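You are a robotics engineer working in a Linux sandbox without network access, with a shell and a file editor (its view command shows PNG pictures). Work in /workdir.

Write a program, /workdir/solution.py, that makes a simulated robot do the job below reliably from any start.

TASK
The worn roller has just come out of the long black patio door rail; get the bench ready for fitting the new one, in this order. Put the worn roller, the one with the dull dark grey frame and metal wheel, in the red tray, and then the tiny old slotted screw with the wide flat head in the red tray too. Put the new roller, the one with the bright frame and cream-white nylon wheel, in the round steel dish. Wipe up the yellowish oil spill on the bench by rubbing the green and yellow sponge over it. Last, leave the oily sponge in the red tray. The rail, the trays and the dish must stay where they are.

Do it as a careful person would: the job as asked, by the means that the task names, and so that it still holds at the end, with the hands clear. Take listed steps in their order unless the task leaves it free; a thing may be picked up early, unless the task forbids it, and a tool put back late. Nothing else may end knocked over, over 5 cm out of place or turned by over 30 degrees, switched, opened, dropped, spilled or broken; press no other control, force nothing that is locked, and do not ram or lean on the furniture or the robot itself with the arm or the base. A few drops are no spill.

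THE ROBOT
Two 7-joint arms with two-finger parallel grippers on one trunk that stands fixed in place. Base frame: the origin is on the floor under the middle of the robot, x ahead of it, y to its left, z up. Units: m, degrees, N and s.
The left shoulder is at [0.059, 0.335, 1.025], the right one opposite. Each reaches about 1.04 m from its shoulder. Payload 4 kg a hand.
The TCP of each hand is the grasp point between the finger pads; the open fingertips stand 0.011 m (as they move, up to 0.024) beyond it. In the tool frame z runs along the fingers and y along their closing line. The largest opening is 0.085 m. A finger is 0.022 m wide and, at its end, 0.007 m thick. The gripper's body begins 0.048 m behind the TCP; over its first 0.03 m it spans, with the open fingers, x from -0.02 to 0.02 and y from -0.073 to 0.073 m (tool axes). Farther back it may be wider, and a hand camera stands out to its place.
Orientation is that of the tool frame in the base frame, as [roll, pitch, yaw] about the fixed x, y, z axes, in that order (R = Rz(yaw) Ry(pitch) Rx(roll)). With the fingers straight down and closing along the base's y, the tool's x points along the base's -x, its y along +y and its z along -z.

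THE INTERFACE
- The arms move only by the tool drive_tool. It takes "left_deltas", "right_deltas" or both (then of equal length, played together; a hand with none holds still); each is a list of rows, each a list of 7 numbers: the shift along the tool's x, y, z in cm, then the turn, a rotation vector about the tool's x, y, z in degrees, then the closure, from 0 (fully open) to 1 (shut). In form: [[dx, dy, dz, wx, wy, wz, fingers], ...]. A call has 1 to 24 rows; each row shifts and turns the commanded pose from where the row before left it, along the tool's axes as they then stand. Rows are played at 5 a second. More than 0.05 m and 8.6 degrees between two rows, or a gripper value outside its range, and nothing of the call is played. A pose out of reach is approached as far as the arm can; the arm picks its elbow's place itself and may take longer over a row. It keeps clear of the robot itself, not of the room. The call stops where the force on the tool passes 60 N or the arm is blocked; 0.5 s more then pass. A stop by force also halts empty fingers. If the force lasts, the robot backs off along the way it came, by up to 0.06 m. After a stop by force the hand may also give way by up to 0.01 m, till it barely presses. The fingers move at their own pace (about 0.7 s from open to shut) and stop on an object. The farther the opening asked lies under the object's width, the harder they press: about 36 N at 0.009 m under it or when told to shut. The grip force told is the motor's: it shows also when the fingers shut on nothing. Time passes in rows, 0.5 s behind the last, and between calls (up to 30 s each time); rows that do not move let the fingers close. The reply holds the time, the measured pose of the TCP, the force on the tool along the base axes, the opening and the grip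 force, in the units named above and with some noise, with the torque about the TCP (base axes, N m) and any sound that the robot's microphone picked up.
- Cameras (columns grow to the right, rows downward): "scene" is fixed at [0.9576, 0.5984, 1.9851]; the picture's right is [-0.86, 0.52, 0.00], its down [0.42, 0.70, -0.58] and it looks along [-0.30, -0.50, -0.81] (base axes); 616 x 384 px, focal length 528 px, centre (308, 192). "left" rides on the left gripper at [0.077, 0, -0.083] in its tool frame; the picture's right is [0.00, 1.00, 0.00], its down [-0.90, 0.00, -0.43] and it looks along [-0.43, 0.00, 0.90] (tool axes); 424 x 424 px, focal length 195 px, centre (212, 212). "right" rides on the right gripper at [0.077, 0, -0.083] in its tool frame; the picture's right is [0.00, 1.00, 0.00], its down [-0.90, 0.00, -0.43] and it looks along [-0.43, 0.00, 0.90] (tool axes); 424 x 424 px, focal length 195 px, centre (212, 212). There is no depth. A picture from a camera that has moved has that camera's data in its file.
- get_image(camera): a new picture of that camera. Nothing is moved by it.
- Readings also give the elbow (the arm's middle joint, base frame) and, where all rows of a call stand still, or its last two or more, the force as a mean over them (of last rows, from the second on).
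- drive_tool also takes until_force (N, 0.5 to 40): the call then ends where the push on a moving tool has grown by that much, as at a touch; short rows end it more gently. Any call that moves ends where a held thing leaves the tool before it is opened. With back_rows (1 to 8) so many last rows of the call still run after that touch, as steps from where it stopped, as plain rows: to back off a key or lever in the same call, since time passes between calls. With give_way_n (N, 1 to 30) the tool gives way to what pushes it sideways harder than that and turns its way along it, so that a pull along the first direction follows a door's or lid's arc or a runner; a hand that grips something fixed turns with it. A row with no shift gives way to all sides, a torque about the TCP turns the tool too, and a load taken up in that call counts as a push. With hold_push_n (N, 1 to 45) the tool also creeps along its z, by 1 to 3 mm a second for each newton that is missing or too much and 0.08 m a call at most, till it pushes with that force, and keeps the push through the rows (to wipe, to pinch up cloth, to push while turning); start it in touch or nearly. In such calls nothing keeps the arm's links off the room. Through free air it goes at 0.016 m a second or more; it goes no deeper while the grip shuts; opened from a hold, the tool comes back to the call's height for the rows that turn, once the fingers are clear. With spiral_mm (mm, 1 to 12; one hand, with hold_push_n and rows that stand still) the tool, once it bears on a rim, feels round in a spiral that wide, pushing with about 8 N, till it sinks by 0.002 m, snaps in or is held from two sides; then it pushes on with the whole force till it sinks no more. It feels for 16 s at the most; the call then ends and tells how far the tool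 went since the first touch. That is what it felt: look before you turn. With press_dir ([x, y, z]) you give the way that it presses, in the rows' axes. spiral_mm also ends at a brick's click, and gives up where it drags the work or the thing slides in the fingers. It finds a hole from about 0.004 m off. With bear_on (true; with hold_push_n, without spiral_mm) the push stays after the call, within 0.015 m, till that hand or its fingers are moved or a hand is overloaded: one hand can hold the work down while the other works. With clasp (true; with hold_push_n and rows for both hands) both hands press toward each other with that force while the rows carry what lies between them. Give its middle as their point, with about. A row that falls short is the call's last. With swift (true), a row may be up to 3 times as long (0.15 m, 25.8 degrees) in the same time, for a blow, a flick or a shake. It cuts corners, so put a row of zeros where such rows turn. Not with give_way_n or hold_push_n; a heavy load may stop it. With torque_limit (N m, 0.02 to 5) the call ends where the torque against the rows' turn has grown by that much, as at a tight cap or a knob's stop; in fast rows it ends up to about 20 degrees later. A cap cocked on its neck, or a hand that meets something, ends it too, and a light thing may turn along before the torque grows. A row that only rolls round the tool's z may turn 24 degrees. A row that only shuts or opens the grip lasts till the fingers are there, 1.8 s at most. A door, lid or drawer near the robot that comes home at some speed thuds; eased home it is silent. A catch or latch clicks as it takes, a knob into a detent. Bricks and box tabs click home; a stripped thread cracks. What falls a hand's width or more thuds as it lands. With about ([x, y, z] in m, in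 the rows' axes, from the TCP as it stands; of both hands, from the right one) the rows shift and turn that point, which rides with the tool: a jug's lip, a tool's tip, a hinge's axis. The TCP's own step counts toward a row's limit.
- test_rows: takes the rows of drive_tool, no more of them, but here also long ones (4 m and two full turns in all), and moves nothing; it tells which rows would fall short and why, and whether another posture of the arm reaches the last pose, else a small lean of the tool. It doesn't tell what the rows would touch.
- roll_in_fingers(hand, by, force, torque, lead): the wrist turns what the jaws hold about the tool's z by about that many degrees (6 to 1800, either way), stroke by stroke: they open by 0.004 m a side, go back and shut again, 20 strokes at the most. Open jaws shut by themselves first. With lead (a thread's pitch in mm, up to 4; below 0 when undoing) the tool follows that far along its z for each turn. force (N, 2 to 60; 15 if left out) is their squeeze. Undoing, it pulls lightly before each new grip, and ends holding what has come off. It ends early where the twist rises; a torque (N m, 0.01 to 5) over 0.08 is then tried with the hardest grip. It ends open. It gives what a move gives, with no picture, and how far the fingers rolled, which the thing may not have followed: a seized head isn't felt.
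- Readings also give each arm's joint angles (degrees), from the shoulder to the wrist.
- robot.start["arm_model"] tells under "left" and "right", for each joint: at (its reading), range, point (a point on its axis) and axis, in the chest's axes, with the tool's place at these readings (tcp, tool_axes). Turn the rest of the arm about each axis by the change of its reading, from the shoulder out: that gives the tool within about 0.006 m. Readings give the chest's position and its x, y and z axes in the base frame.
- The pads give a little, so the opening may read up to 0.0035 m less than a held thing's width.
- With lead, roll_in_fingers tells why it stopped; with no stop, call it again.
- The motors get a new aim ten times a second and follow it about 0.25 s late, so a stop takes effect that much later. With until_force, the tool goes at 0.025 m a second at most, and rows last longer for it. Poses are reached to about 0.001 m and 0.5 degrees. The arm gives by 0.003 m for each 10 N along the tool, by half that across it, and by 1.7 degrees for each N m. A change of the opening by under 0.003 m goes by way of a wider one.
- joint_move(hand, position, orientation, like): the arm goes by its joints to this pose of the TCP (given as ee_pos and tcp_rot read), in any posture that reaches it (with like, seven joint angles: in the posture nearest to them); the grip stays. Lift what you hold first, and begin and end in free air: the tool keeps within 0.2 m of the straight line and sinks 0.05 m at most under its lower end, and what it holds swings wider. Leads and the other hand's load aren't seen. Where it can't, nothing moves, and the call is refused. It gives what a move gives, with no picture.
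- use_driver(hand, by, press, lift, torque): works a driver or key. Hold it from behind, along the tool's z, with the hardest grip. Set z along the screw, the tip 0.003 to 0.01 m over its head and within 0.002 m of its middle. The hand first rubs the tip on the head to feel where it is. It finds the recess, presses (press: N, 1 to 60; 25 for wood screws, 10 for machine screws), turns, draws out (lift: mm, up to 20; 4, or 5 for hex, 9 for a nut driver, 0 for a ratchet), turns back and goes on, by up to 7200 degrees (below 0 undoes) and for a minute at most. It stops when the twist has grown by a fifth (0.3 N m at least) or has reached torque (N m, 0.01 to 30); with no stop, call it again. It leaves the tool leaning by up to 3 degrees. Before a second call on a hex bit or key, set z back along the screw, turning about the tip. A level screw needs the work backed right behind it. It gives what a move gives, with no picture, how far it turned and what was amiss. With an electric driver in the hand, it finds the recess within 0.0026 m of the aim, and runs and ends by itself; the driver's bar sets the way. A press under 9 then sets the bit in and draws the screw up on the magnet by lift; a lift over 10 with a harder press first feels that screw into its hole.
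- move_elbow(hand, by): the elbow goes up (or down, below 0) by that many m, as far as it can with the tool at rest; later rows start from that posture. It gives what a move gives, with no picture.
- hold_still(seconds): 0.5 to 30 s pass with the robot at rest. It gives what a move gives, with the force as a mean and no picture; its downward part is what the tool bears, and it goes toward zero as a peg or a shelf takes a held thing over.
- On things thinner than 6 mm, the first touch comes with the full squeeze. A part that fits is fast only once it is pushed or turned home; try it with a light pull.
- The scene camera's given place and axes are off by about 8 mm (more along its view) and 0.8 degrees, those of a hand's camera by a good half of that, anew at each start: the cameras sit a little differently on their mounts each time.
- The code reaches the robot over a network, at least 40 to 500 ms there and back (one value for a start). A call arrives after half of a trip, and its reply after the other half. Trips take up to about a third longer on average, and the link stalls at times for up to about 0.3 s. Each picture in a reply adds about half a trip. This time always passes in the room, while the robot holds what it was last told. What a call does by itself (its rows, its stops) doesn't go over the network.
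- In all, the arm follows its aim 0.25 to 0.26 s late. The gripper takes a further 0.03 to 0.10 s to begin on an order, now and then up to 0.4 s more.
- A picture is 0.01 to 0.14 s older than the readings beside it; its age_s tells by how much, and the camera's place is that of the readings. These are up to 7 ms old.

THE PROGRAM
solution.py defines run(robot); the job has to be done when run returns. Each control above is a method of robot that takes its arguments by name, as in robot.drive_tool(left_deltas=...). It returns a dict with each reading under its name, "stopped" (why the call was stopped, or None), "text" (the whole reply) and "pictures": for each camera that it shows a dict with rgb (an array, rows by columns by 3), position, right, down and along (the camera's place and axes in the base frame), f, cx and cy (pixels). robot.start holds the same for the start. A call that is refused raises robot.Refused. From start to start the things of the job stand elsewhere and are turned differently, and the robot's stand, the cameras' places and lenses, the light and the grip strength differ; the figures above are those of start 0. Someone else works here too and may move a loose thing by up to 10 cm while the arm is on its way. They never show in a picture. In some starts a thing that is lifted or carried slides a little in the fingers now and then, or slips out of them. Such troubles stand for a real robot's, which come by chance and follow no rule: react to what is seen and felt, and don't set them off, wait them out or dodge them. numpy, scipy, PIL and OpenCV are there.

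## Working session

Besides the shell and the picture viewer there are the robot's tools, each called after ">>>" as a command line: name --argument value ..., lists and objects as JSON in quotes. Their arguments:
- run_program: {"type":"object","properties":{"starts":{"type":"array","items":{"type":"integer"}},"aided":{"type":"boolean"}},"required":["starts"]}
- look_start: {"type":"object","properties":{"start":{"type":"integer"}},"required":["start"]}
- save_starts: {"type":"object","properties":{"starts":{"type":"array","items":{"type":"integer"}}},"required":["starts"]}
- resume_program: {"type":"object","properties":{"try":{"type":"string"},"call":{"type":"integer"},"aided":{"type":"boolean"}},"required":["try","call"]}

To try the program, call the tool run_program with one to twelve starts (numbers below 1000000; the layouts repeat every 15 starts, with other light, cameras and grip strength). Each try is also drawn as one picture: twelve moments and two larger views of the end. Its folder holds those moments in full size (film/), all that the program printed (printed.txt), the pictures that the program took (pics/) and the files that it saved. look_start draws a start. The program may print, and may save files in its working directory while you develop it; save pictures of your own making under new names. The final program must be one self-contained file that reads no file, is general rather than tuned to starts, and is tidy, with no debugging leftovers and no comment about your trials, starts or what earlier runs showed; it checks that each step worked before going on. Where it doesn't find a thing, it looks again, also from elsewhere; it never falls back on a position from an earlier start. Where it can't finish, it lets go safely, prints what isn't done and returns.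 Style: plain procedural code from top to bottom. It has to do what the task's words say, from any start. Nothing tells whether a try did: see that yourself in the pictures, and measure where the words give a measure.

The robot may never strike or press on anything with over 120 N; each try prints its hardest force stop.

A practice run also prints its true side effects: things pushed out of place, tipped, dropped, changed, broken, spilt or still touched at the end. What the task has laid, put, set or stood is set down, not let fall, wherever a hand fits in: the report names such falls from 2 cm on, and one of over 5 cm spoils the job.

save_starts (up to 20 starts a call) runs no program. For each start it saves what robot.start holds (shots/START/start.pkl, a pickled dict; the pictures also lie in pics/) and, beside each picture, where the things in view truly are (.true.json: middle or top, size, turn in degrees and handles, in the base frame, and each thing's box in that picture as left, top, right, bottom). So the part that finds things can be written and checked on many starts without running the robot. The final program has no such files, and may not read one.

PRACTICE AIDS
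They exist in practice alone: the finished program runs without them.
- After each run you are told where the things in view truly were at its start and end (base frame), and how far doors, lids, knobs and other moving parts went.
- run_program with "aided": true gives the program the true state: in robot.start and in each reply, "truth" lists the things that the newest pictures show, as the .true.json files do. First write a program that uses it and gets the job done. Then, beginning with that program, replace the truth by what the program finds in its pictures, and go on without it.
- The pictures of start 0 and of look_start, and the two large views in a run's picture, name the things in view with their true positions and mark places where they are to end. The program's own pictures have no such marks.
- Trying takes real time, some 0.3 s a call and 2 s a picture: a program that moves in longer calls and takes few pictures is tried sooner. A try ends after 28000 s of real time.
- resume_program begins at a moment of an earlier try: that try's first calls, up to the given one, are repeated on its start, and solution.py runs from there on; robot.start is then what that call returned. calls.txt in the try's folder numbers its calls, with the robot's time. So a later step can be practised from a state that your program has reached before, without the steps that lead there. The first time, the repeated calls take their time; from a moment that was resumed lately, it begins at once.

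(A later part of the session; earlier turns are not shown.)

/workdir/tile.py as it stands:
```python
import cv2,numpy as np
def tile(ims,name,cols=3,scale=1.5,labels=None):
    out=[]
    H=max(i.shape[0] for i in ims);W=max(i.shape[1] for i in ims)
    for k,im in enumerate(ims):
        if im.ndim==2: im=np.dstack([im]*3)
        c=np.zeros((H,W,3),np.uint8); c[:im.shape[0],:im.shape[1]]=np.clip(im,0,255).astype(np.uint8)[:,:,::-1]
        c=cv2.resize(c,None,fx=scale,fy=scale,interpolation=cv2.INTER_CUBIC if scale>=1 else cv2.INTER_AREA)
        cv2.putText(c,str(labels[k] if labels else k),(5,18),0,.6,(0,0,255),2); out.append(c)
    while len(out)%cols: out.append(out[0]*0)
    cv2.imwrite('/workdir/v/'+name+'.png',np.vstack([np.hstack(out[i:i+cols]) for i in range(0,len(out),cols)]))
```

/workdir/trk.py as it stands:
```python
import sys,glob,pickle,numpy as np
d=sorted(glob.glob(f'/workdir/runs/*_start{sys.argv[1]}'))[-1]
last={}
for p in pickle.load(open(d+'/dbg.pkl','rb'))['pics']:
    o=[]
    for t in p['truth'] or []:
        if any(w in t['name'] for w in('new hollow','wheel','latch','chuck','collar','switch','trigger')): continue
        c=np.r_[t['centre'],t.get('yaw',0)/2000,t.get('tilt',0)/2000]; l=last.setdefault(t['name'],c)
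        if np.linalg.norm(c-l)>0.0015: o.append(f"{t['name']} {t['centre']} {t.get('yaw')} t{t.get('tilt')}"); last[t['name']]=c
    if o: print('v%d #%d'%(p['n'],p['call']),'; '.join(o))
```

```bash
cd /workdir; cat src/7_task.py
```

```text
# ---------------------------------------------------------------- picking up and setting down

def lift(name, hand, way_in):
    """Lifts what the fingers hold, unless it proves too heavy to be the thing. Returns whether it did."""
    gripped = pose_of(hand)
    state["held"] = holding(name, hand, gripped)
    place = state["places"].pop(name)
    cloud = posed(hand_cloud(hand), gripped) + 0.003 * UP
    way = max((UP, (UP + way_in) / 2, way_in),
              key=lambda way: min(0.008, *(room(cloud + part * HOVER * way) for part in (0.25, 0.5, 0.75, 1))))
    go(hand, shifted(gripped, 0.003 * UP + 0.015 * way), 0.006)
    if np.linalg.norm(state["robot"].hold_still(seconds=1.0)[hand + "_wrist_force"]) < HEAVIEST:
        go(hand, shifted(gripped, 0.003 * UP + HOVER * way), 0.01)
        return True
    state["held"], state["places"][name] = None, place
    go(hand, gripped, 0.004, until_force=8)
    return False


def close_on(name, grip):
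    """Goes in from the hovering pose, grips and lifts. Returns whether the thing is held."""
    hand, pose, way, wanted = grip["hand"], grip["pose"], grip["way"], GRIPS[name]
    set_opening(hand, grip["opening"])
    if not travel(hand, shifted(pose, HOVER * way)):
        return False
    bumped = go(hand, shifted(pose, 0.02 * way), 0.005, until_force=5)
    if not bumped:
        settle(hand, shifted(pose, 0.02 * way))
        bumped = go(hand, pose, 0.004, until_force=4)
    if bumped and np.linalg.norm(pose_of(hand)[:3] - pose[:3]) < 0.004:
        bumped = go(hand, shifted(pose_of(hand), 0.004 * way))
    if not bumped:
        if name == "screw" and go(hand, shifted(pose, -0.008 * UP), 0.002, until_force=3):
            go(hand, shifted(pose_of(hand), (finger_reach(0) - finger_reach(grip["opening"]) + 0.0008) * UP))
        set_opening(hand, wanted["squeeze"], 4)
        if grips_something(hand, name) and width_of(hand) < wanted["width"] + 0.01 and lift(name, hand, way):
            return True
        set_opening(hand, grip["opening"])
    go(hand, shifted(pose, HOVER * way))
    return False


def drag_nearer(name):
    """Slides a thing that cannot be gripped where it lies, with the fingertips on its top."""
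    drag = "handle" in GRIPS[name] and plan_drag(name)
    if not drag:
        raise GiveUp(f"the {name} is out of reach")
    hand, track = drag
    place = state["places"][name]
    if not seen_again(name, [look_before(name, hand, shifted(track[0], 0.07 * UP))]):
        return
    set_opening(hand, GRIPS[name]["spread"])
    go(hand, shifted(track[0], 0.015 * UP))
    settle(hand, shifted(track[0], 0.015 * UP))
    go(hand, shifted(track[0], -0.008 * UP), 0.002, until_force=3)
    sunk = (pose_of(hand)[2] - track[0][2]) * UP
    press(hand, [shifted(pose, sunk) for pose in track[:1] * 2 + track], 4)
    go(hand, shifted(track[-1], 0.05 * UP))
    set_opening(hand, WIDE_OPEN)
    expected = place["at"] + track[-1][:3] - track[0][:3]
    state["places"][name] = spot(name, [look(hand)], expected, 0.05) or search(name, expected)


def pick_up(name, target):
    """Ends with the thing in a hand. Returns where that hand is to take it."""
    views = []
    for _ in range(30):
        grip = plan_grip(name, target)
        if not grip:
            views = []
            if name == "screw" and abs(local(state["places"]["rail"], state["places"][name]["at"])[1]) < RAIL_WIDTH:
                state["places"][name] = sweep_under_rail()
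            else:
                drag_nearer(name)
        elif len(views) < 2 or (len(views) < 4 and grip["hand"] != state["working"]):
            lookout = shifted(grip["pose"], HOVER * grip["way"])
            if not views:
                lookout = shifted(lookout, 0.03 * UP - 0.035 * tool_axes(lookout)[:, 2])
            views.append(look_before(name, grip["hand"], lookout, grip["opening"]))
            views = views if seen_again(name, views) else []
        elif close_on(name, grip):
            return grip["goal"]
        else:
            views = []
    raise GiveUp(f"the {name} could not be gripped")


def set_down(pose):
    """Lowers the held thing till it rests, lets go and draws back."""
    held = state["held"]
    hand, name = held["hand"], held["name"]
    travel(hand, shifted(pose, 0.045 * UP))
    settle(hand, shifted(pose, 0.045 * UP))
    if not go(hand, shifted(pose, 0.012 * UP), 0.005, until_force=4):
        go(hand, shifted(pose, -0.004 * UP), 0.002, until_force=3)
    here = pose_of(hand)
    if state["reading"][hand + "_wrist_force"][2] > 1.2:
        go(hand, shifted(here, 0.001 * UP))
    place = dict(at=posed(held["foot"], here), yaw=here[3] + held["turn"], side=held["side"], score=0.0)
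    state["held"] = None
    set_opening(hand, GRIPS[name]["release"], 3)
    while state["reading"][hand + "_grasp_force"] > 0.5 and state["opening"][hand] < WIDE_OPEN:
        set_opening(hand, state["opening"][hand] + 0.004)
    state["places"][name] = place
    go(hand, shifted(here, 0.06 * UP), 0.012)


def look_past_load(point):
    """A picture of the point, taken so that the held thing does not hide it."""
    hand = state["held"]["hand"]
    pose = pose_of(hand)
    pose[2] += state["bench"] + 0.075 - posed(load_of(hand), pose)[:, 2].min()
    pose[3] = outward(hand, point) + np.clip(wrap(pose[3] - outward(hand, point)), -60, 60)
    eye = posed(CAMERA_AT, pose)
    ahead = (eye[2] - point[2]) * np.tan(np.radians(0.8 * pose[4]))
    travel(hand, shifted(pose, (point - eye - spin(pose[3]) @ [ahead, 0, 0]) * [1, 1, 0]))
    return watchful_look(hand)


def check_container(name):
    """Makes sure where the tray or the dish stands before the held thing goes into it."""
    view = look_past_load(state["places"][name]["at"] + 0.03 * UP)
    known = state["places"][name]["at"]
    seen = spot(name, [view], known, 0.012) or spot(name, look_round(known, 0.26, (-80, 0, 80)), known, 0.15)
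    if seen and apart(seen["at"], known) > 0.0035:
        note_place(name, seen)


def deliver(target):
    """Sets the held thing down in the target or, if this grip does not allow that, at a handy spot of the bench."""
    build_map()
    if target in ("red tray", "dish"):
        check_container(target)
        build_map()
    for goal in (target, "bench"):
        pose = plan_landing(state["held"], goal)[0]
        if pose is not None:
            return set_down(pose)
    raise GiveUp(f"there is no room for the {state['held']['name']}")


def look_after(name):
    """Looks where the thing lies that was just let go."""
    hand, left_at = state["working"], state["places"][name]["at"]
    set_opening(hand, WIDE_OPEN)
    state["places"][name] = spot(name, [watchful_look(hand, name)], left_at, 0.035) or search(name, left_at)


def lies_in(name, target):
    place = state["places"][name]
    if target == "home":
        return apart(place["at"], state["home"]["at"]) < 0.03 and abs(wrap(place["yaw"] - state["home"]["yaw"])) < 18
    return container_at(place["at"]) == target


def recover():
    """After a slip: lifts the empty hand clear and finds where the thing has gone."""
    held, state["held"] = state["held"], None
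    hand, name = held["hand"], held["name"]
    print(f"The {name} slipped out of the fingers.")
    here = pose_of(hand)
    go(hand, shifted(here, 0.05 * UP))
    set_opening(hand, WIDE_OPEN)
    state["places"][name] = search(name, posed(held["foot"], here))


def move_to(name, target):
    for _ in range(7):
        try:
            deliver(target if state["held"] else pick_up(name, target))
            look_after(name)
        except Slipped:
            recover()
        if lies_in(name, target):
            return
    raise GiveUp(f"the {name} did not get to its place")


# ---------------------------------------------------------------- the job

def sweep_under_rail():
    """Borrows the screwdriver to sweep out the gap under the rail, where no finger fits. Returns the screw's place."""
    if "screwdriver" not in state["places"] or state["sweeps"] == 3:
        raise GiveUp("the screw is nowhere to be seen or cannot be got at")
    state["sweeps"] += 1
    state.setdefault("home", state["places"]["screwdriver"])
    state["places"].pop("screw", None)
    for _ in range(3):
        try:
            goal = pick_up("screwdriver", "rail")
            build_map()
            hand, poses = state["held"]["hand"], plan_sweep(state["held"])[0]
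            if goal == "rail" and poses:
                sweep(hand, poses)
                break
            deliver("bench")
        except Slipped:
            recover()
    move_to("screwdriver", "home")
    return search("screw", placed(state["places"]["rail"], [-0.06, 0])[0])


def sweep(hand, poses):
    """Feels for the bench with the screwdriver's tip, then takes the tip through the poses just above it."""
    shaft, across, _ = spin(poses[0][3] + state["held"]["turn"]).T
    travel(hand, shifted(poses[0], 0.06 * UP))
    go(hand, shifted(poses[0], 0.015 * UP), 0.008)
    for rise in np.arange(0.011, 0, -0.0015):
        go(hand, shifted(poses[0], rise * UP))
        if np.dot(state["reading"][hand + "_wrist_torque"], across) < -0.11:
            break
    rise = (pose_of(hand)[2] + 0.0015 - poses[0][2]) * UP
    for pose in poses:
        if go(hand, shifted(pose, rise), 0.004, until_force=5):
            break
    here = pose_of(hand)
    go(hand, shifted(here, shaft * np.dot(poses[0][:3] - here[:3], shaft)), 0.004)
    go(hand, shifted(pose_of(hand), 0.06 * UP), 0.008)


def find_screw():
    state["places"]["screw"] = (identify_screw(state["specks"])
                                or identify_screw(lone_specks(survey(0.22), state["centre"], SEARCH_RADIUS))
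                                or sweep_under_rail())


def rub(patch):
    """Rubs the held sponge to and fro over the patch, coming from its end."""
    held = state["held"]
    hand = held["hand"]
    build_map()
    (x, y), size, yaw = cv2.minAreaRect(patch[:, :2].astype(np.float32))
    strokes = np.array([[1.3, 0], [-1, 0], [-1, 1], [1, 1], [1, -1], [-1, -1], [-1, 0], [1, 0], [-1, 0], [0, 0]])
    best, best_cost = None, np.inf
    for scale, end, heading in product((1, 0.7, 0.4), (0, 180), range(0, 360, 15)):
        area = dict(at=np.array([x, y, state["bench"]]), yaw=yaw + 90 * (size[1] > size[0]) + end, side=1)
        corners = placed(area, strokes * scale * [max(size) / 2 + 0.012, min(size) / 3])
        poses = [carrying_pose(held, np.zeros(3), corner, heading) for corner in corners]
        if all(reachable(hand, pose) for pose in poses):
            gap = min(room(posed(hand_cloud(hand), pose) + 0.003 * UP) for pose in poses)
            cost = max(strain(hand, pose) for pose in poses) + 3 * tightness(gap - 0.005) - 60 * scale
            if cost < best_cost:
                best, best_cost = poses, cost
    if not best:
        return False
    travel(hand, shifted(best[0], 0.02 * UP))
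    go(hand, shifted(best[0], -0.008 * UP), 0.003, until_force=4)
    sunk = (pose_of(hand)[2] - best[0][2]) * UP
    press(hand, [shifted(pose, sunk) for a, b in zip(best, best[1:]) for pose in steps_between(hand, a, b, 0.012)], 6)
    go(hand, shifted(pose_of(hand), 0.05 * UP))
    return True


def oil_left():
    """The points of the spill that still show oil."""
    spill = state["spill"]
    view = look_past_load(spill.mean(0))
    drops = oil_patches(without_things([view]), spill.mean(0), 0.08, 0.00002)
    drops = [drop for drop in drops if min(apart(drop.mean(0), point) for point in spill) < 0.012]
    return np.vstack(drops + [np.zeros((0, 3))])


def wipe_spill():
    patch = state["spill"]
    for _ in range(8):
        try:
            if not state["held"]:
                pick_up("sponge", "red tray")
            if not rub(patch):
                deliver("bench")
                continue
            patch = oil_left()
            if not len(patch):
                return
        except Slipped:
            recover()
    raise GiveUp("some oil will not come off")


def check_all():
    """A last look into the tray and the dish; what has come out meanwhile goes back in."""
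    places = state["places"]
    for target, names in (("dish", ("new roller",)), ("red tray", ("worn roller", "screw", "sponge"))):
        look_round(places[target]["at"], 0.26, (0,))
        view = watchful_look(state["working"])
        if "screw" in names:
            places["screw"] = spot("screw", [view], places["screw"]["at"], 0.06) or places["screw"]
        for name in names:
            if not lies_in(name, target):
                move_to(name, target)


def finish():
    """Sets down whatever is still held and takes the hands clear."""
    try:
        if state["held"]:
            deliver("home" if state["held"]["name"] == "screwdriver" else "bench")
    except (GiveUp, Slipped):
        state["held"] = None
    if state["working"]:
        park(state["working"])


def run(robot):
    state.clear()
    state.update(robot=robot, reading=robot.start, mount={}, bench=USUAL_BENCH_HEIGHT, places={}, map=None, held=None,
                 working=None, opening=dict.fromkeys(HANDS, WIDE_OPEN), scrap=[], sweeps=0)
    to_do = ["worn roller into the red tray", "screw into the red tray", "new roller into the dish",
             "wiping up the oil", "sponge into the red tray", "the last check"]
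    try:
        get_to_know_bench()
        move_to("worn roller", "red tray")
        to_do.pop(0)
        find_screw()
        move_to("screw", "red tray")
        to_do.pop(0)
        move_to("new roller", "dish")
        to_do.pop(0)
        wipe_spill()
        to_do.pop(0)
        move_to("sponge", "red tray")
        to_do.pop(0)
        check_all()
        print("The job is done.")
    except (GiveUp, robot.Refused) as reason:
        print(f"Stopped: {reason}. Not done: {'; '.join(to_do)}.")
    finish()
```

```bash
cd /workdir; python trk.py 151 | cut -c1-220; ls runs/032_start151 runs/032_start151/film runs/032_start151/pics | tail -70; python dbg.py 151 28 29 32 33
```

```text
v13 #43 worn door roller [0.341, 0.726, 0.94] -13.0 t0
v14 #50 worn door roller [0.416, 0.683, 0.871] 15.0 t0
v19 #70 old slotted screw [0.342, 0.653, 0.944] -155.0 t2
v20 #77 old slotted screw [0.436, 0.72, 0.872] -154.0 t0
v23 #91 new nylon roller [0.46, 0.302, 0.938] -19.0 t0
v24 #98 new nylon roller [0.543, 0.277, 0.871] -1.0 t0
v27 #119 sponge [0.433, 0.49, 0.945] None tNone
v28 #121 sponge [0.323, 0.687, 0.945] None tNone
v29 #131 sponge [0.373, 0.736, 0.938] None tNone
v30 #133 sponge [0.455, 0.605, 0.892] None tNone
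000_scene.json
000_scene.png
006_scene.json
006_scene.png
008_right.json
008_right.png
011_right.json
011_right.png
013_right.json
013_right.png
015_right.json
015_right.png
018_right.json
018_right.png
022_left.json
022_left.png
025_left.json
025_left.png
027_left.json
027_left.png
030_left.json
030_left.png
032_left.json
032_left.png
039_left.json
039_left.png
042_left.json
042_left.png
056_left.json
056_left.png
064_left.json
064_left.png
067_left.json
067_left.png
069_left.json
069_left.png
072_left.json
072_left.png
074_left.json
074_left.png
088_left.json
088_left.png
096_left.json
096_left.png
099_left.json
099_left.png
101_left.json
101_left.png
112_left.json
112_left.png
120_left.json
120_left.png
123_left.json
123_left.png
125_left.json
125_left.png
145_left.json
145_left.png
147_left.json
147_left.png
158_left.json
158_left.png
160_left.json
160_left.png
161_left.json
161_left.png
164_left.json
164_left.png
165_left.json
165_left.png
```

View /workdir/v/o1.png

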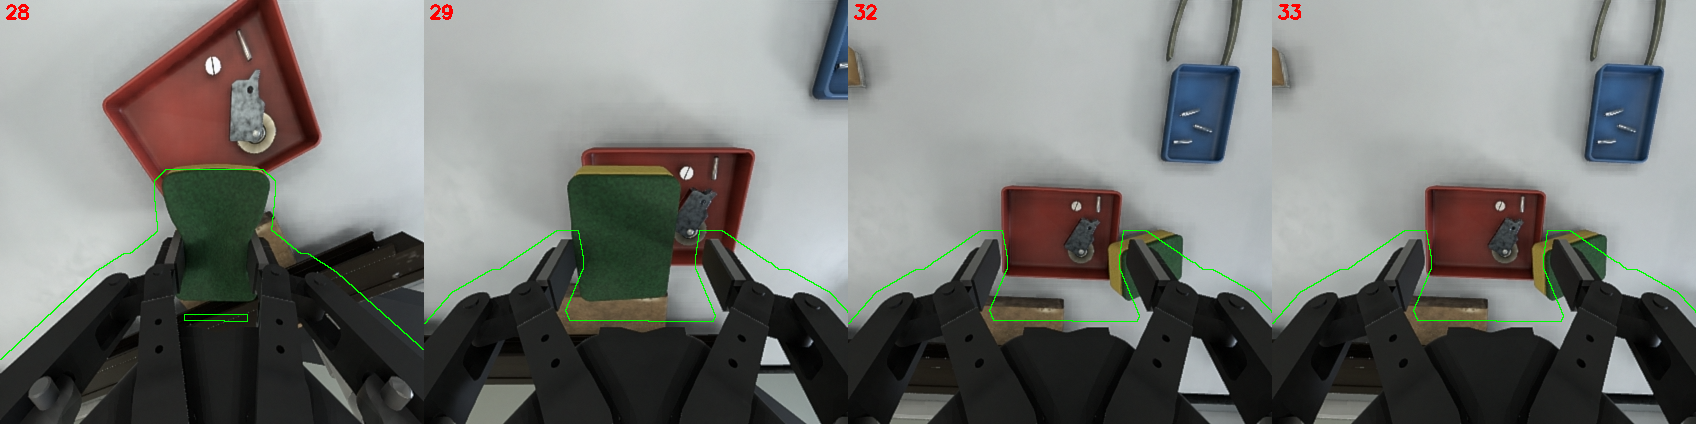

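```bash
cd /workdir; cat src/1_head.py src/6_look.py
```

```text
"""Clear the bench for fitting a new patio door roller.

Lengths are in m, angles in degrees. A hand's pose is [x, y, z, heading, pitch]: the heading
points to the side where the hand's camera sits, and the pitch swings the fingers that way.
A thing's place holds "at" (the middle of its foot), "yaw" and "side" (-1 if it lies turned over).
"""
from functools import lru_cache
from itertools import product

import cv2
import numpy as np
from scipy import fft, ndimage
from scipy.optimize import least_squares, minimize
from scipy.spatial.transform import Rotation

HANDS = ("right", "left")
WIDE_OPEN = 0.085
TOOL_LENGTH = 0.3095                    # from the wrist to the TCP
UPPER_ARM, FOREARM = 0.421, 0.314
LONGEST_SPAN = 0.725                    # from the shoulder to the wrist
CAMERA_AT = np.array([0.077, 0.0, -0.083])
CAMERA_AXES = np.array([[0, 1, 0], [-0.9026, 0, -0.4305], [-0.4305, 0, 0.9026]]).T
USUAL_BENCH_HEIGHT = 0.86               # a first guess; the bench is then felt
MAP_HALF, MAP_CELL, MAP_LAYERS = 0.56, 0.002, 30
SEARCH_RADIUS = 0.45
HEAVIEST = 2.8                          # N; nothing that is to be picked up weighs as much
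HOVER = 0.05                            # the last look at a thing is from this far before the grip
# Where the left camera goes for the look round (the right one mirrors it): ahead, aside, turn, pitch.
SURVEY = [(-0.2, 0.23, 45, 25), (0.02, 0.26, -45, 15), (0.21, 0.18, 0, 30), (0.01, 0.05, 60, 15), (-0.19, 0.04, -10, 35)]
# How far past the rail's middle the screwdriver's tip goes under it, stroke by stroke.
SWEEP_DEPTHS = (-0.002, 0.016, 0.034, -0.005)
UP = np.array([0.0, 0.0, 1.0])

state = {}


class GiveUp(Exception):
    """The job cannot be taken any further."""


class Slipped(Exception):
    """The held thing has left the fingers."""


# ---------------------------------------------------------------- geometry

def wrap(angle):
    return (angle + 180.0) % 360.0 - 180.0


def ramp(value, low, high):
    return np.clip((value - low) / (high - low), 0.0, 1.0)


def bearing(vector):
    return np.degrees(np.arctan2(vector[1], vector[0]))


def apart(a, b):
    return float(np.hypot(a[0] - b[0], a[1] - b[1]))


def spin(yaw):
    c, s = np.cos(np.radians(yaw)), np.sin(np.radians(yaw))
    return np.array([[c, -s, 0], [s, c, 0], [0, 0, 1]])


def tool_axes(pose):
    c, s = np.cos(np.radians(pose[4])), np.sin(np.radians(pose[4]))
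    return spin(pose[3]) @ np.array([[c, 0, s], [0, -1, 0], [s, 0, -c]])


def shifted(pose, by):
    return np.r_[pose[:3] + by, pose[3:]]


def circle(radius, x=0.0, y=0.0, first=0, last=360):
    turn = np.radians(np.linspace(first, last, 37))
    return np.c_[x + radius * np.cos(turn), y + radius * np.sin(turn)]


def rectangle(length, width):
    return np.array([[1, 1], [-1, 1], [-1, -1], [1, -1], [1, 1]]) * [length / 2, width / 2]


def along_lines(lines, step):
    """Evenly spread points on the lines, and the lines' direction (radians) at each."""
    points, directions = [], []
    for line in lines:
        legs = np.diff(line, axis=0)
        ends = np.r_[0, np.cumsum(np.hypot(*legs.T))]
        marks = np.arange(step / 2, ends[-1], step)
        points.append(np.c_[np.interp(marks, ends, line[:, 0]), np.interp(marks, ends, line[:, 1])])
        directions.append(np.arctan2(legs[:, 1], legs[:, 0])[np.searchsorted(ends, marks) - 1])
    return np.vstack(points), np.concatenate(directions)


def placed(place, points, height=0.0):
    """Flat points in a thing's own axes, as points in the base frame."""
    points = np.atleast_2d(points) * [1, place["side"]]
    return place["at"] + np.c_[points, np.full(len(points), height)] @ spin(place["yaw"]).T


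def level_grid(centre, half, cell, z):
    steps = np.arange(-round(half / cell), round(half / cell) + 1) * cell
    return np.stack(np.broadcast_arrays(centre[0] + steps, centre[1] + steps[:, None], z), -1).astype(np.float32)


# ---------------------------------------------------------------- shapes of the things and the hand

ROLLER_LINES = [
    np.array([[-27.3, 14.4], [17, 14.4], [19.5, 11.5], [20, 0.5], [27, -4], [27, -7], [12, -7.5], [7, -9],
              [3, -14], [-24, -14.2], [-27.3, -11], [-27.3, 14.4]]) / 1000,
    circle(0.0175, -0.0208, -0.0096, 112, 345),
    circle(0.0033, -0.0208, -0.0096),
    circle(0.0025, 0.013, -0.0008)]
# How red and how yellow the frame and the wheel are beside the bench.
ROLLER_HUES = {"worn roller": [[-0.055, -0.01], [0.05, 0.18]], "new roller": [[-0.01, 0.0], [0.03, 0.08]]}
SCREW_LINES = [circle(0.006), rectangle(0.011, 0.0022)]
HANDLE_LINE = np.array([[0, 5], [-6, 12], [-13, 12], [-20, 10], [-40, 14], [-98, 14], [-105, 7], [-105, -7], [-98, -14],
                        [-40, -14], [-20, -10], [-13, -12], [-6, -12], [0, -5], [0, 5]]) / 1000
SHAFT_LENGTH = 0.105
RAIL_WIDTH, RAIL_TOP = 0.058, 0.052
RAIL_GAP = 0.024                        # the rail lies on boards this thick
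RAIL_OVERHANG = 0.109                   # and stands out this far over the first one
TRAY_SIZE = np.array([0.15, 0.12])
SCRAP_HEIGHT = 0.012                    # allowed for what lies in the red tray already
LIP = 0.006                             # height of the bench's front edge
FLOOR = 0.004                           # thickness of the tray's and the dish's floor

# lines: the edges seen from above, at height "top"; tone: the colour that shows them; cell: the
# fineness of the search; span: the turn after which the thing looks the same; least: a passing score
SHAPES = {
    "red tray": dict(lines=[rectangle(*TRAY_SIZE)], top=0.030, tone="red", cell=0.002, span=180, least=0.3),
    "blue tray": dict(lines=[rectangle(0.11, 0.075)], top=0.016, tone="blue", cell=0.002, span=180, least=0.3),
    "dish": dict(lines=[circle(0.0745)], top=0.043, tone="light", cell=0.0015, span=0, least=0.2),
    "sponge": dict(lines=[rectangle(0.09, 0.06)], top=0.031, tone="green", cell=0.002, span=180, least=0.3),
    "screwdriver": dict(lines=[HANDLE_LINE], top=0.014, tone="blue", cell=0.002, span=360, least=0.45),
    "worn roller": dict(lines=ROLLER_LINES, top=0.013, tone="light", cell=0.001, span=360, least=0.26),
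    "new roller": dict(lines=ROLLER_LINES, top=0.013, tone="light", cell=0.001, span=360, least=0.285),
    "screw": dict(lines=SCREW_LINES, top=0.0155, tone="light", cell=0.0007, span=180, least=0.265),
}

# The pads close along the thing's y on the point "at", "height" over its foot, and reach "depth" under that point.
# They are told to close to "squeeze", hold nothing under "least", and let go by opening to "release".
# To slide the thing they press on the point "handle", "spread" apart.
ROLLER_GRIP = dict(at=[-0.0195, -0.0063], height=0.008, depth=0.0055, width=0.0415, squeeze=0, least=0.02, release=0.047,
                   handle=[-0.009, 0], spread=0.005)
GRIPS = {
    "worn roller": ROLLER_GRIP,
    "new roller": ROLLER_GRIP,
    "screw": dict(at=[0, 0], height=0.0075, depth=0.005, width=0.012, squeeze=0, least=0.0007, release=0.02),
    "sponge": dict(at=[0, 0], height=0.023, depth=0.009, width=0.06, squeeze=0.04, least=0.03, release=0.069,
                   handle=[0, 0], spread=0.03),
    "screwdriver": dict(at=[-0.05, 0], height=0.014, depth=0.011, width=0.028, squeeze=0, least=0.015, release=0.036),
}


def finger_reach(width):
    """How far the fingertips stand beyond the TCP at this opening."""
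    return np.sqrt(0.0575 ** 2 - (width / 2 - 0.0057) ** 2) - 0.033


def hand_parts(width):
    """The gripper as prisms along the tool's x: (first x, last x, outline in y and z)."""
    y, z = width / 2, finger_reach(width)
    finger = [
        (0.011, [[y, z], [y + 0.0075, z], [y + 0.014, z - 0.02], [y + 0.024, z - 0.038], [y, z - 0.038]]),
        (0.0135, [[y + 0.001, z - 0.037], [y + 0.024, z - 0.037], [y + 0.032, z - 0.05], [0.062 + y / 6, -0.064 - y / 2],
                  [0.035, -0.095], [0.01, -0.078]]),
        (0.0195, [[y + 0.002, z - 0.039], [y + 0.013, z - 0.039], [y + 0.013, z - 0.049], [0.02, -0.083], [0.007, -0.078]])]
    parts = [(-half, half, np.array(outline + outline[:1]) * [sign, 1]) for half, outline in finger for sign in (1, -1)]
    return parts + [(-0.032, 0.032, rectangle(0.066, 0.03) - [0, 0.078])]


BODY_PARTS = [(-0.038, 0.038, rectangle(0.076, 0.08) - [0, 0.115]),
              (-0.053, -0.03, rectangle(0.045, 0.05) - [0, 0.107]),
              (0.05, 0.105, rectangle(0.05, 0.05) - [0, 0.095]),
              (-0.046, 0.085, rectangle(0.092, 0.06) - [0, 0.18])]


@lru_cache(maxsize=None)
def hand_points(width):
    """Points all over the gripper's skin, in the tool frame."""
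    clouds = []
    for parts, step in ((hand_parts(width), 0.005), (BODY_PARTS, 0.014)):
        for first, last, outline in parts:
            ring = np.vstack([outline, along_lines([outline], step)[0]])
            for x in np.linspace(first, last, int((last - first) / step / 2) + 2):
                clouds.append(np.c_[np.full(len(ring), x), ring])
    return np.vstack(clouds)


def footprint(name):
    hull = cv2.convexHull(np.vstack(SHAPES[name]["lines"]).astype(np.float32))[:, 0].astype(float)
    return np.vstack([hull, hull[:1]])


def prisms(name):
    """The thing as upright convex prisms: (outline, bottom, top)."""
    if name == "rail":
        return [(rectangle(0.8, 0.0435) + [0.4, 0.0073], RAIL_GAP, RAIL_TOP),
                (rectangle(0.773, RAIL_WIDTH) + [0.4135, 0], RAIL_GAP, RAIL_TOP)]
    if name == "board":
        return [(rectangle(0.15, 0.165), 0, RAIL_GAP)]
    top = SHAPES[name]["top"]
    if name == "screwdriver":
        return [(footprint(name), 0, 2 * top), (rectangle(SHAFT_LENGTH, 0.008) + [SHAFT_LENGTH / 2, 0], 0.01, 0.017)]
    return [(footprint(name), 0, top)]


def skins(name, place, step=0.005):
    """Points round the bottom and the top of each of the thing's prisms."""
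    clouds = []
    for outline, bottom, top in prisms(name):
        ring = np.vstack([outline, along_lines([outline], step)[0]])
        clouds.append(np.vstack([placed(place, ring, bottom), placed(place, ring, top)]))
    return clouds


def local(place, points):
    """Points of the base frame in a thing's own axes."""
    return (points - place["at"]) @ spin(place["yaw"])


# ---------------------------------------------------------------- getting to know the bench

def find_work_area():
    """The middle of the work and the way the bench faces, roughly, from the fixed camera."""
    ahead = np.array([0.65, 0.0, state["bench"]])
    state.update(centre=ahead, facing=0.0)
    view = make_view("scene", state["robot"].get_image(camera="scene")["pictures"]["scene"])
    for tray in outline_places("red tray", [view], ahead, 0.85, state["bench"]):
        spills = [patch.mean(0) for patch in oil_patches([view], tray["at"], 0.4, 0.001)]
        state["centre"] = min(spills, key=lambda point: apart(point, tray["at"]), default=(tray["at"] + ahead) / 2)
        toward = bearing(state["centre"])
        state["facing"] = toward + (tray["yaw"] - toward + 45) % 90 - 45


def survey(height):
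    """Pictures of the whole work area by both hands."""
    views = []
    for hand in HANDS:
        side = side_of(hand)
        set_opening(hand, WIDE_OPEN)
        for ahead, aside, turn, pitch in SURVEY:
            eye = state["centre"] + spin(state["facing"]) @ [ahead, side * aside - 0.01, height]
            views.append(look_from(hand, eye, side * turn, pitch))
    return views


def guess_bench_height(views):
    """The bench height at which the views agree best on the red tray's rim."""
    grid = level_grid(state["centre"], SEARCH_RADIUS, 0.005, state["bench"])
    for patch in patches(share(views, "red", grid)[0] > 0.6, grid, 100)[:1]:
        fits = [fit for rise in np.arange(-0.06, 0.061, 0.005)
                for fit in outline_places("red tray", views, patch.mean(0), 0.06, state["bench"] + rise)]
        if fits:
            return max(fits, key=lambda fit: fit["score"])["at"][2]
    return state["bench"]


def find_things(views):
    """Notes where everything is. Returns the names of what the views do not show."""
    state["centre"][2] = state["bench"]
    centre, places = state["centre"], state["places"]
    fixtures = {name: next((place for place in outline_places(name, views, centre, SEARCH_RADIUS, state["bench"])
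                            if place["score"] > SHAPES[name]["least"]), None) for name in ("red tray", "dish")}
    fixtures["rail"] = find_rail(views)
    if not all(fixtures.values()):
        return [name for name, place in fixtures.items() if not place]
    places.clear()
    places.update(fixtures)
    places["board"] = dict(places["rail"], at=placed(places["rail"], [RAIL_OVERHANG + 0.075, -0.009])[0])
    state["scrap"] = [local(places["red tray"], lump)[:, :2] for lump in lumps_in_tray(views)]
    for name in ("blue tray", "sponge", "screwdriver", "new roller", "worn roller"):
        place = spot(name, views, centre, SEARCH_RADIUS)
        if place:
            places[name] = place
    spills = oil_patches(without_things(views), centre, 0.25, 0.0006)
    if spills:
        state["spill"] = min(spills, key=lambda patch: apart(patch.mean(0), centre))
        state["clutter"] = map_clutter(views)
        state["specks"] = lone_specks(views, centre, SEARCH_RADIUS)
        build_map()
    return [name for name in ("sponge", "new roller", "worn roller") if name not in places] + ["oil spill"] * (not spills)


def feel_bench(views):
    """The bench's height, by touching it where it is bare."""
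    hand, grid = state["working"], map_grid()
    bare = cv2.GaussianBlur(abs(edge_field(views, "light", grid + np.float32(0.01 * UP), MAP_CELL)), (0, 0), 1.5) < 0.15
    space = np.minimum(state["map"][1], cv2.distanceTransform(bare.astype(np.uint8), cv2.DIST_L2, 5) * MAP_CELL)
    for _, point in state["specks"]:
        space = np.minimum(space, np.linalg.norm(grid - point, axis=-1) - 0.02)
    space[(np.linalg.norm(grid - shoulder(hand), axis=-1) > 0.68) | ~on_bench(grid, 0.08)] = 0
    worth = np.minimum(space, 0.06) - 0.02 * np.linalg.norm(grid - state["centre"], axis=-1)
    point = grid.reshape(-1, 3)[worth.argmax()] + finger_reach(0) * UP
    touch = np.r_[point, outward(hand, point), 0]
    state["opening"][hand] = 0.0
    travel(hand, shifted(touch, 0.02 * UP))
    if not go(hand, shifted(touch, -0.025 * UP), 0.0025, until_force=4):
        raise GiveUp("the bench is not where it was seen")
    height = pose_of(hand)[2] - finger_reach(0)
    go(hand, shifted(touch, 0.07 * UP), 0.03)
    return height


def get_to_know_bench():
    for hand in HANDS:
        park(hand)
    find_work_area()
    views = [make_view(hand, state["robot"].start["pictures"][hand]) for hand in HANDS]
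    for height in (0.27, 0.34, 0.23):
        views += survey(height)
        for _ in range(2):
            state["mount"] = {}
            state["mount"] = calibrate([make_view(view["camera"], view["picture"]) for view in views])
            views = [make_view(view["camera"], view["picture"]) for view in views]
            before, state["bench"] = state["bench"], guess_bench_height(views[2:])
            if abs(before - state["bench"]) < 0.012:
                break
        missing = find_things(views[2:])
        if state["map"] is not None:
            state["bench"] = feel_bench(views[2:])
            missing = find_things(views[2:])
        if not missing:
            return
    raise GiveUp("not found: " + ", ".join(missing))


def note_place(name, place):
    """Notes that the thing, with all that lies in it, has been moved to this place."""
    places = state["places"]
    known = places[name]
    if name == "red tray":
        place = dict(place, yaw=known["yaw"] + wrap(2 * (place["yaw"] - known["yaw"])) / 2)
    for other in [other for other in GRIPS if other in places and container_at(places[other]["at"]) == name]:
        *offset, height = local(known, places[other]["at"])
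        places[other] = dict(places[other], at=placed(place, offset, height)[0],
                             yaw=places[other]["yaw"] + place["yaw"] - known["yaw"])
    places[name] = place
    clear_clutter(name, place)


def watchful_look(hand, *left_out):
    """A picture, in which the things round about are checked too, as somebody may have moved one."""
    view = look(hand)
    for name in SHAPES:
        known = state["places"].get(name)
        if name in ("screw", *left_out) or not known or apart(known["at"], view["eye"]) > 0.3:
            continue
        sure = SHAPES[name]["least"] + 0.08
        seen = spot(name, [view], known["at"], 0.008)
        if not seen or seen["score"] < sure:
            seen = spot(name, [view], known["at"], 0.12)
        slant = apart(known["at"], view["eye"]) / (view["eye"][2] - state["bench"])
        if seen and seen["score"] > sure and apart(seen["at"], known["at"]) > 0.005 + 0.016 * slant:
            note_place(name, seen)
    return view


def look_round(point, height, turns):
    """Pictures of this point from several sides."""
    hand = state["working"]
    if not state["held"] and (hand is None or apart(shoulder(hand), point) > 0.75):
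        hand = nearest_hand(point)
    build_map()
    views = []
    for turn in turns:
        offset = spin(outward(hand, point) + turn) @ [0.3 * height, 0, height]
        views.append(look_from(hand, np.r_[point[:2], state["bench"]] + offset, turn / 2))
    return views


def search(name, centre):
    """Finds a thing anew that is not where it was last seen: first round about, then all over the bench."""
    views = look_round(centre, 0.24, (-80, 80))
    place = spot(name, views, centre, 0.19)
    for height in (0.27, 0.22):
        if not place:
            views += survey(height)
            place = spot(name, views, centre, 0.19) or spot(name, views, state["centre"], SEARCH_RADIUS)
    if not place and name != "screw":               # views do not agree on a thing that lies askew
        glimpses = [spot(name, [view], view["eye"], 0.19) for view in views]
        place = max(filter(None, glimpses), key=lambda glimpse: glimpse["score"], default=None)
    if place:
        clear_clutter(name, place)
        return place
    if name == "screw":
        return sweep_under_rail()
    raise GiveUp(f"the {name} is nowhere to be seen")


def look_before(name, hand, pose, opening=WIDE_OPEN):
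    """A picture of the thing from this pose, with the fingers out of the way if there is room."""
    build_map()
    state["opening"][hand] = WIDE_OPEN if room(posed(hand_points(WIDE_OPEN), pose)) > 0.005 else opening
    travel(hand, pose)
    return watchful_look(hand, name)


def seen_again(name, views):
    """Brings the thing's place up to date. Returns whether it still is where it was."""
    place = state["places"][name]
    pixel = project(views[-1], place["at"][None, None] + 0.012 * UP)
    if name == "screw" and not sight(without_things(views[-1:], name, container_at(place["at"]))[0], pixel, 1):
        return True
    seen = spot(name, views[-1:], place["at"], 0.015)
    if seen and len(views) > 1 and apart(seen["at"], place["at"]) < 0.004:
        seen = spot(name, views, seen["at"], 0.008) or seen
    state["places"][name] = seen or search(name, place["at"])
    return bool(seen)


def identify_screw(candidates):
    """Looks closely at these specks, and round them, till it sees the screw. Returns its place, or None."""
    fallen = None
    for _, point in candidates[:4]:
        place = spot("screw", look_round(point, 0.19, (-80, 80)), point, 0.12)
        if place and place["score"]:
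            return place
        fallen = fallen or place
    return fallen
```

```bash
cd /workdir; python - <<'E'
import cv2,numpy as np
d='runs/032_start151/pics/'
ims=[cv2.resize(cv2.imread(d+n)[130:360,100:330],None,fx=3,fy=3,interpolation=cv2.INTER_CUBIC) for n in ('145_left.png','158_left.png')]
cv2.imwrite('v/o2.png',np.clip(np.hstack(ims).astype(float)*1.6,0,255).astype(np.uint8))
E
tail -25 runs/032_start151/calls.txt | cut -c1-200; ls runs/032_start151 runs/032_start151/film; cat bexp.sh exphead.py; cat src/4_motion.py
```

```text
114 263.6 s drive_tool
115 269.1 s drive_tool
116 271.7 s drive_tool
117 273.1 s drive_tool
118 274.6 s drive_tool
119 274.7 s get_image
120 278.1 s drive_tool
121 278.2 s get_image
122 280.4 s drive_tool
123 281.2 s drive_tool
124 282.1 s drive_tool
125 284.2 s drive_tool
126 286.1 s drive_tool
127 287.0 s drive_tool
128 288.8 s drive_tool
129 290.4 s drive_tool
130 291.9 s drive_tool
131 292.2 s get_image
132 296.3 s drive_tool
133 296.4 s get_image
134 296.7 s get_image
135 300.5 s drive_tool
136 300.6 s get_image
137 300.9 s get_image
138 303.6 s drive_tool
runs/032_start151:
calls.txt
dbg.pkl
film
film.png
pics
printed.txt
solution.py
trace.txt

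runs/032_start151/film:
00_0s.png
01_12s.png
02_26s.png
03_46s.png
04_104s.png
05_125s.png
06_140s.png
07_164s.png
08_197s.png
09_240s.png
10_269s.png
11_304s.png
cat src/*.py debug.py exphead.py exp.py > solution.py

def _restore(robot,d,n):
    d=_pk.load(open('/workdir/runs/'+d+'/dbg.pkl','rb')); state.update(d['state']); state.update(_pk.loads(d['pics'][n]['state'])); state.update(robot=robot,reading=d['pics'][n]['reading']); build_map()
def _tr(robot,name,cam='scene'):
    t=[t for t in robot.get_image(camera=cam)['truth'] if t['name'].endswith(name)]
    return [(x['centre'],x.get('yaw'),x.get('tilt'),x.get('size')) for x in t]
# ---------------------------------------------------------------- moving the hands

def shoulder(hand):
    reading = state["reading"]
    return np.array(reading["chest position"]) + np.array([0.059, 0.335 * side_of(hand), 0]) @ np.array(reading["chest axes"])


def side_of(hand):
    return 1 if hand == "left" else -1


def outward(hand, point):
    return bearing(point[:2] - shoulder(hand)[:2])


def nearest_hand(point):
    return min(HANDS, key=lambda hand: apart(shoulder(hand), point))


def pose_of(hand):
    axes = axes_of(hand)
    return np.r_[state["reading"][hand + "_ee_pos"], wrap(bearing(axes[:, 1]) + 90), bearing([-axes[2, 2], axes[2, 0]])]


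def axes_of(hand):
    return Rotation.from_euler("xyz", state["reading"][hand + "_tcp_rot"], degrees=True).as_matrix()


def width_of(hand):
    return float(np.clip(state["reading"][hand + "_width"], 0, WIDE_OPEN))


def load_of(hand):
    held = state["held"]
    return held["cloud"] if held and held["hand"] == hand else np.zeros((0, 3))


def grips_something(hand, name):
    return width_of(hand) > GRIPS[name]["least"] and state["reading"][hand + "_grasp_force"] > 1.2


def wrist_offset(hand, pose):
    return pose[:3] - TOOL_LENGTH * tool_axes(pose)[:, 2] - shoulder(hand)


def reachable(hand, pose):
    """Whether the arm, with its elbow up, can take this pose."""
    wrist = wrist_offset(hand, pose)
    span = np.linalg.norm(wrist)
    if not 0.3 < span < LONGEST_SPAN or abs(wrap(pose[3] - bearing(wrist))) > 158:
        return False
    ahead = wrist / span
    above = (UP - ahead * ahead[2]) / np.sqrt(1 - ahead[2] ** 2)
    droop = np.arccos((span ** 2 + FOREARM ** 2 - UPPER_ARM ** 2) / (2 * span * FOREARM))
    bend = np.degrees(np.arccos((ahead * np.cos(droop) - above * np.sin(droop)) @ tool_axes(pose)[:, 2]))
    return bend < 110


def within_reach(hand, pose):
    """The pose, drawn toward the shoulder as far as the arm's length demands."""
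    wrist = wrist_offset(hand, pose)
    allowed = np.sqrt(max(LONGEST_SPAN ** 2 - wrist[2] ** 2, 0.01))
    return shifted(pose, wrist * [1, 1, 0] * min(0.0, allowed / np.hypot(*wrist[:2]) - 1))


def steps_between(hand, start, goal, step):
    """Poses from the start to the goal; the wrist turns the way that keeps it from its stops."""
    first, last = (outward(hand, pose) for pose in (start, goal))
    change = goal - start
    change[3] = wrap(last - first) + wrap(goal[3] - last) - wrap(start[3] - first)
    count = int(max(np.linalg.norm(change[:3]) / step, np.hypot(*change[3:]) / 7.5)) + 1
    return [within_reach(hand, start + change * k / count) for k in range(1, count + 1)]


def drive(hand, poses, **options):
    """Takes the hand through the poses, one a row. Returns whether a touch or a block ended that early."""
    position, axes, rows = pose_of(hand)[:3], axes_of(hand), []
    for pose in poses:
        turn = Rotation.from_matrix(axes.T @ tool_axes(pose)).as_rotvec(degrees=True)
        shift = (pose[:3] - position) @ axes
        parts = int(max(np.linalg.norm(shift) / 0.049, np.linalg.norm(turn) / 8.5)) + 1
        rows += [np.r_[shift * 100, turn] / parts] * parts
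        position, axes = pose[:3], tool_axes(pose)
    return any(play(hand, rows[k:k + 24], **options) for k in range(0, len(rows), 24))


def play(hand, rows, **options):
    closure = 1 - state["opening"][hand] / WIDE_OPEN
    deltas = [[*map(float, row), float(closure)] for row in rows]
    state["reading"] = state["robot"].drive_tool(**{hand + "_deltas": deltas}, **options)
    held = state["held"]
    if held and held["hand"] == hand and not grips_something(hand, held["name"]):
        raise Slipped
    return state["reading"]["stopped"] is not None


def set_opening(hand, width, rows=1):
    """Opens or closes the fingers; the more rows, the more gently."""
    width = float(np.clip(width, 0, WIDE_OPEN))
    if width == state["opening"][hand]:
        return
    widths = [*np.linspace(width_of(hand), width, rows + 1)[1:], width, width]
    state["opening"][hand] = width
    state["reading"] = state["robot"].drive_tool(
        **{hand + "_deltas": [[0.0] * 6 + [float(1 - w / WIDE_OPEN)] for w in widths]})


def go(hand, goal, step=0.015, **options):
    return drive(hand, steps_between(hand, pose_of(hand), goal, step), **options)


def press(hand, poses, force):
    """Takes the hand through the poses while it bears down with this force."""
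    return drive(hand, poses, hold_push_n=force, press_dir=(-UP @ axes_of(hand)).tolist())


def settle(hand, goal):
    """Takes out what the last move has left of the way to the goal."""
    for _ in range(2):
        if np.linalg.norm(pose_of(hand)[:3] - within_reach(hand, goal)[:3]) > 0.0012:
            go(hand, goal, 0.005, until_force=6)


def hand_cloud(hand):
    return np.vstack([hand_points(round(width_of(hand), 2)), hand_points(state["opening"][hand]), load_of(hand)])


def travel(hand, goal):
    """Takes the hand to the goal, no higher over the things between than is safe."""
    if state["working"] not in (None, hand):
        park(state["working"])
    state["working"] = hand
    goal, cloud = within_reach(hand, goal), hand_cloud(hand)
    for _ in range(3):
        start = pose_of(hand)
        for cruise in min(start[2], goal[2]) + np.arange(0, 0.25, 0.01):
            first, last = (within_reach(hand, shifted(pose, UP * max(0, cruise - pose[2]))) for pose in (start, goal))
            if all(room(posed(cloud, pose) - 0.015 * UP) > 0.015 for pose in [first] + steps_between(hand, first, last, 0.015)):
                break
        poses = steps_between(hand, start, first, 0.02) + [first] if first[2] > start[2] else []
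        poses += steps_between(hand, first, last, 0.03 if len(load_of(hand)) else 0.04) + [last]
        poses += steps_between(hand, last, goal, 0.02) + [goal] if last[2] > goal[2] else []
        drive(hand, poses)
        miss = pose_of(hand) - goal
        if np.linalg.norm(miss[:3]) < 0.008 and max(abs(wrap(miss[3:]))) < 3:
            return True
    return False


def park(hand):
    point = shoulder(hand) + [0.30, 0.12 * side_of(hand), 0.14]
    travel(hand, np.r_[point, outward(hand, point), 0])
    state["working"] = None


def look(hand):
    picture = state["robot"].get_image(camera=hand)["pictures"][hand]
    return make_view(hand, picture, width_of(hand), load_of(hand))


def look_from(hand, eye, turn, best_pitch=15):
    """A picture downward from this point, or from as near to it as the hand's camera gets."""
    for back in np.arange(0, 0.8, 0.02):
        point = eye + (shoulder(hand) - eye) * [back, back, 0]
        for pitch in [*range(best_pitch, 50, 5), *range(best_pitch, -1, -5)]:
            pose = np.r_[point, outward(hand, point) + turn, pitch]
            pose = shifted(pose, -tool_axes(pose) @ CAMERA_AT)
            if reachable(hand, pose):
                travel(hand, pose)
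                return look(hand)
    return look(hand)
```

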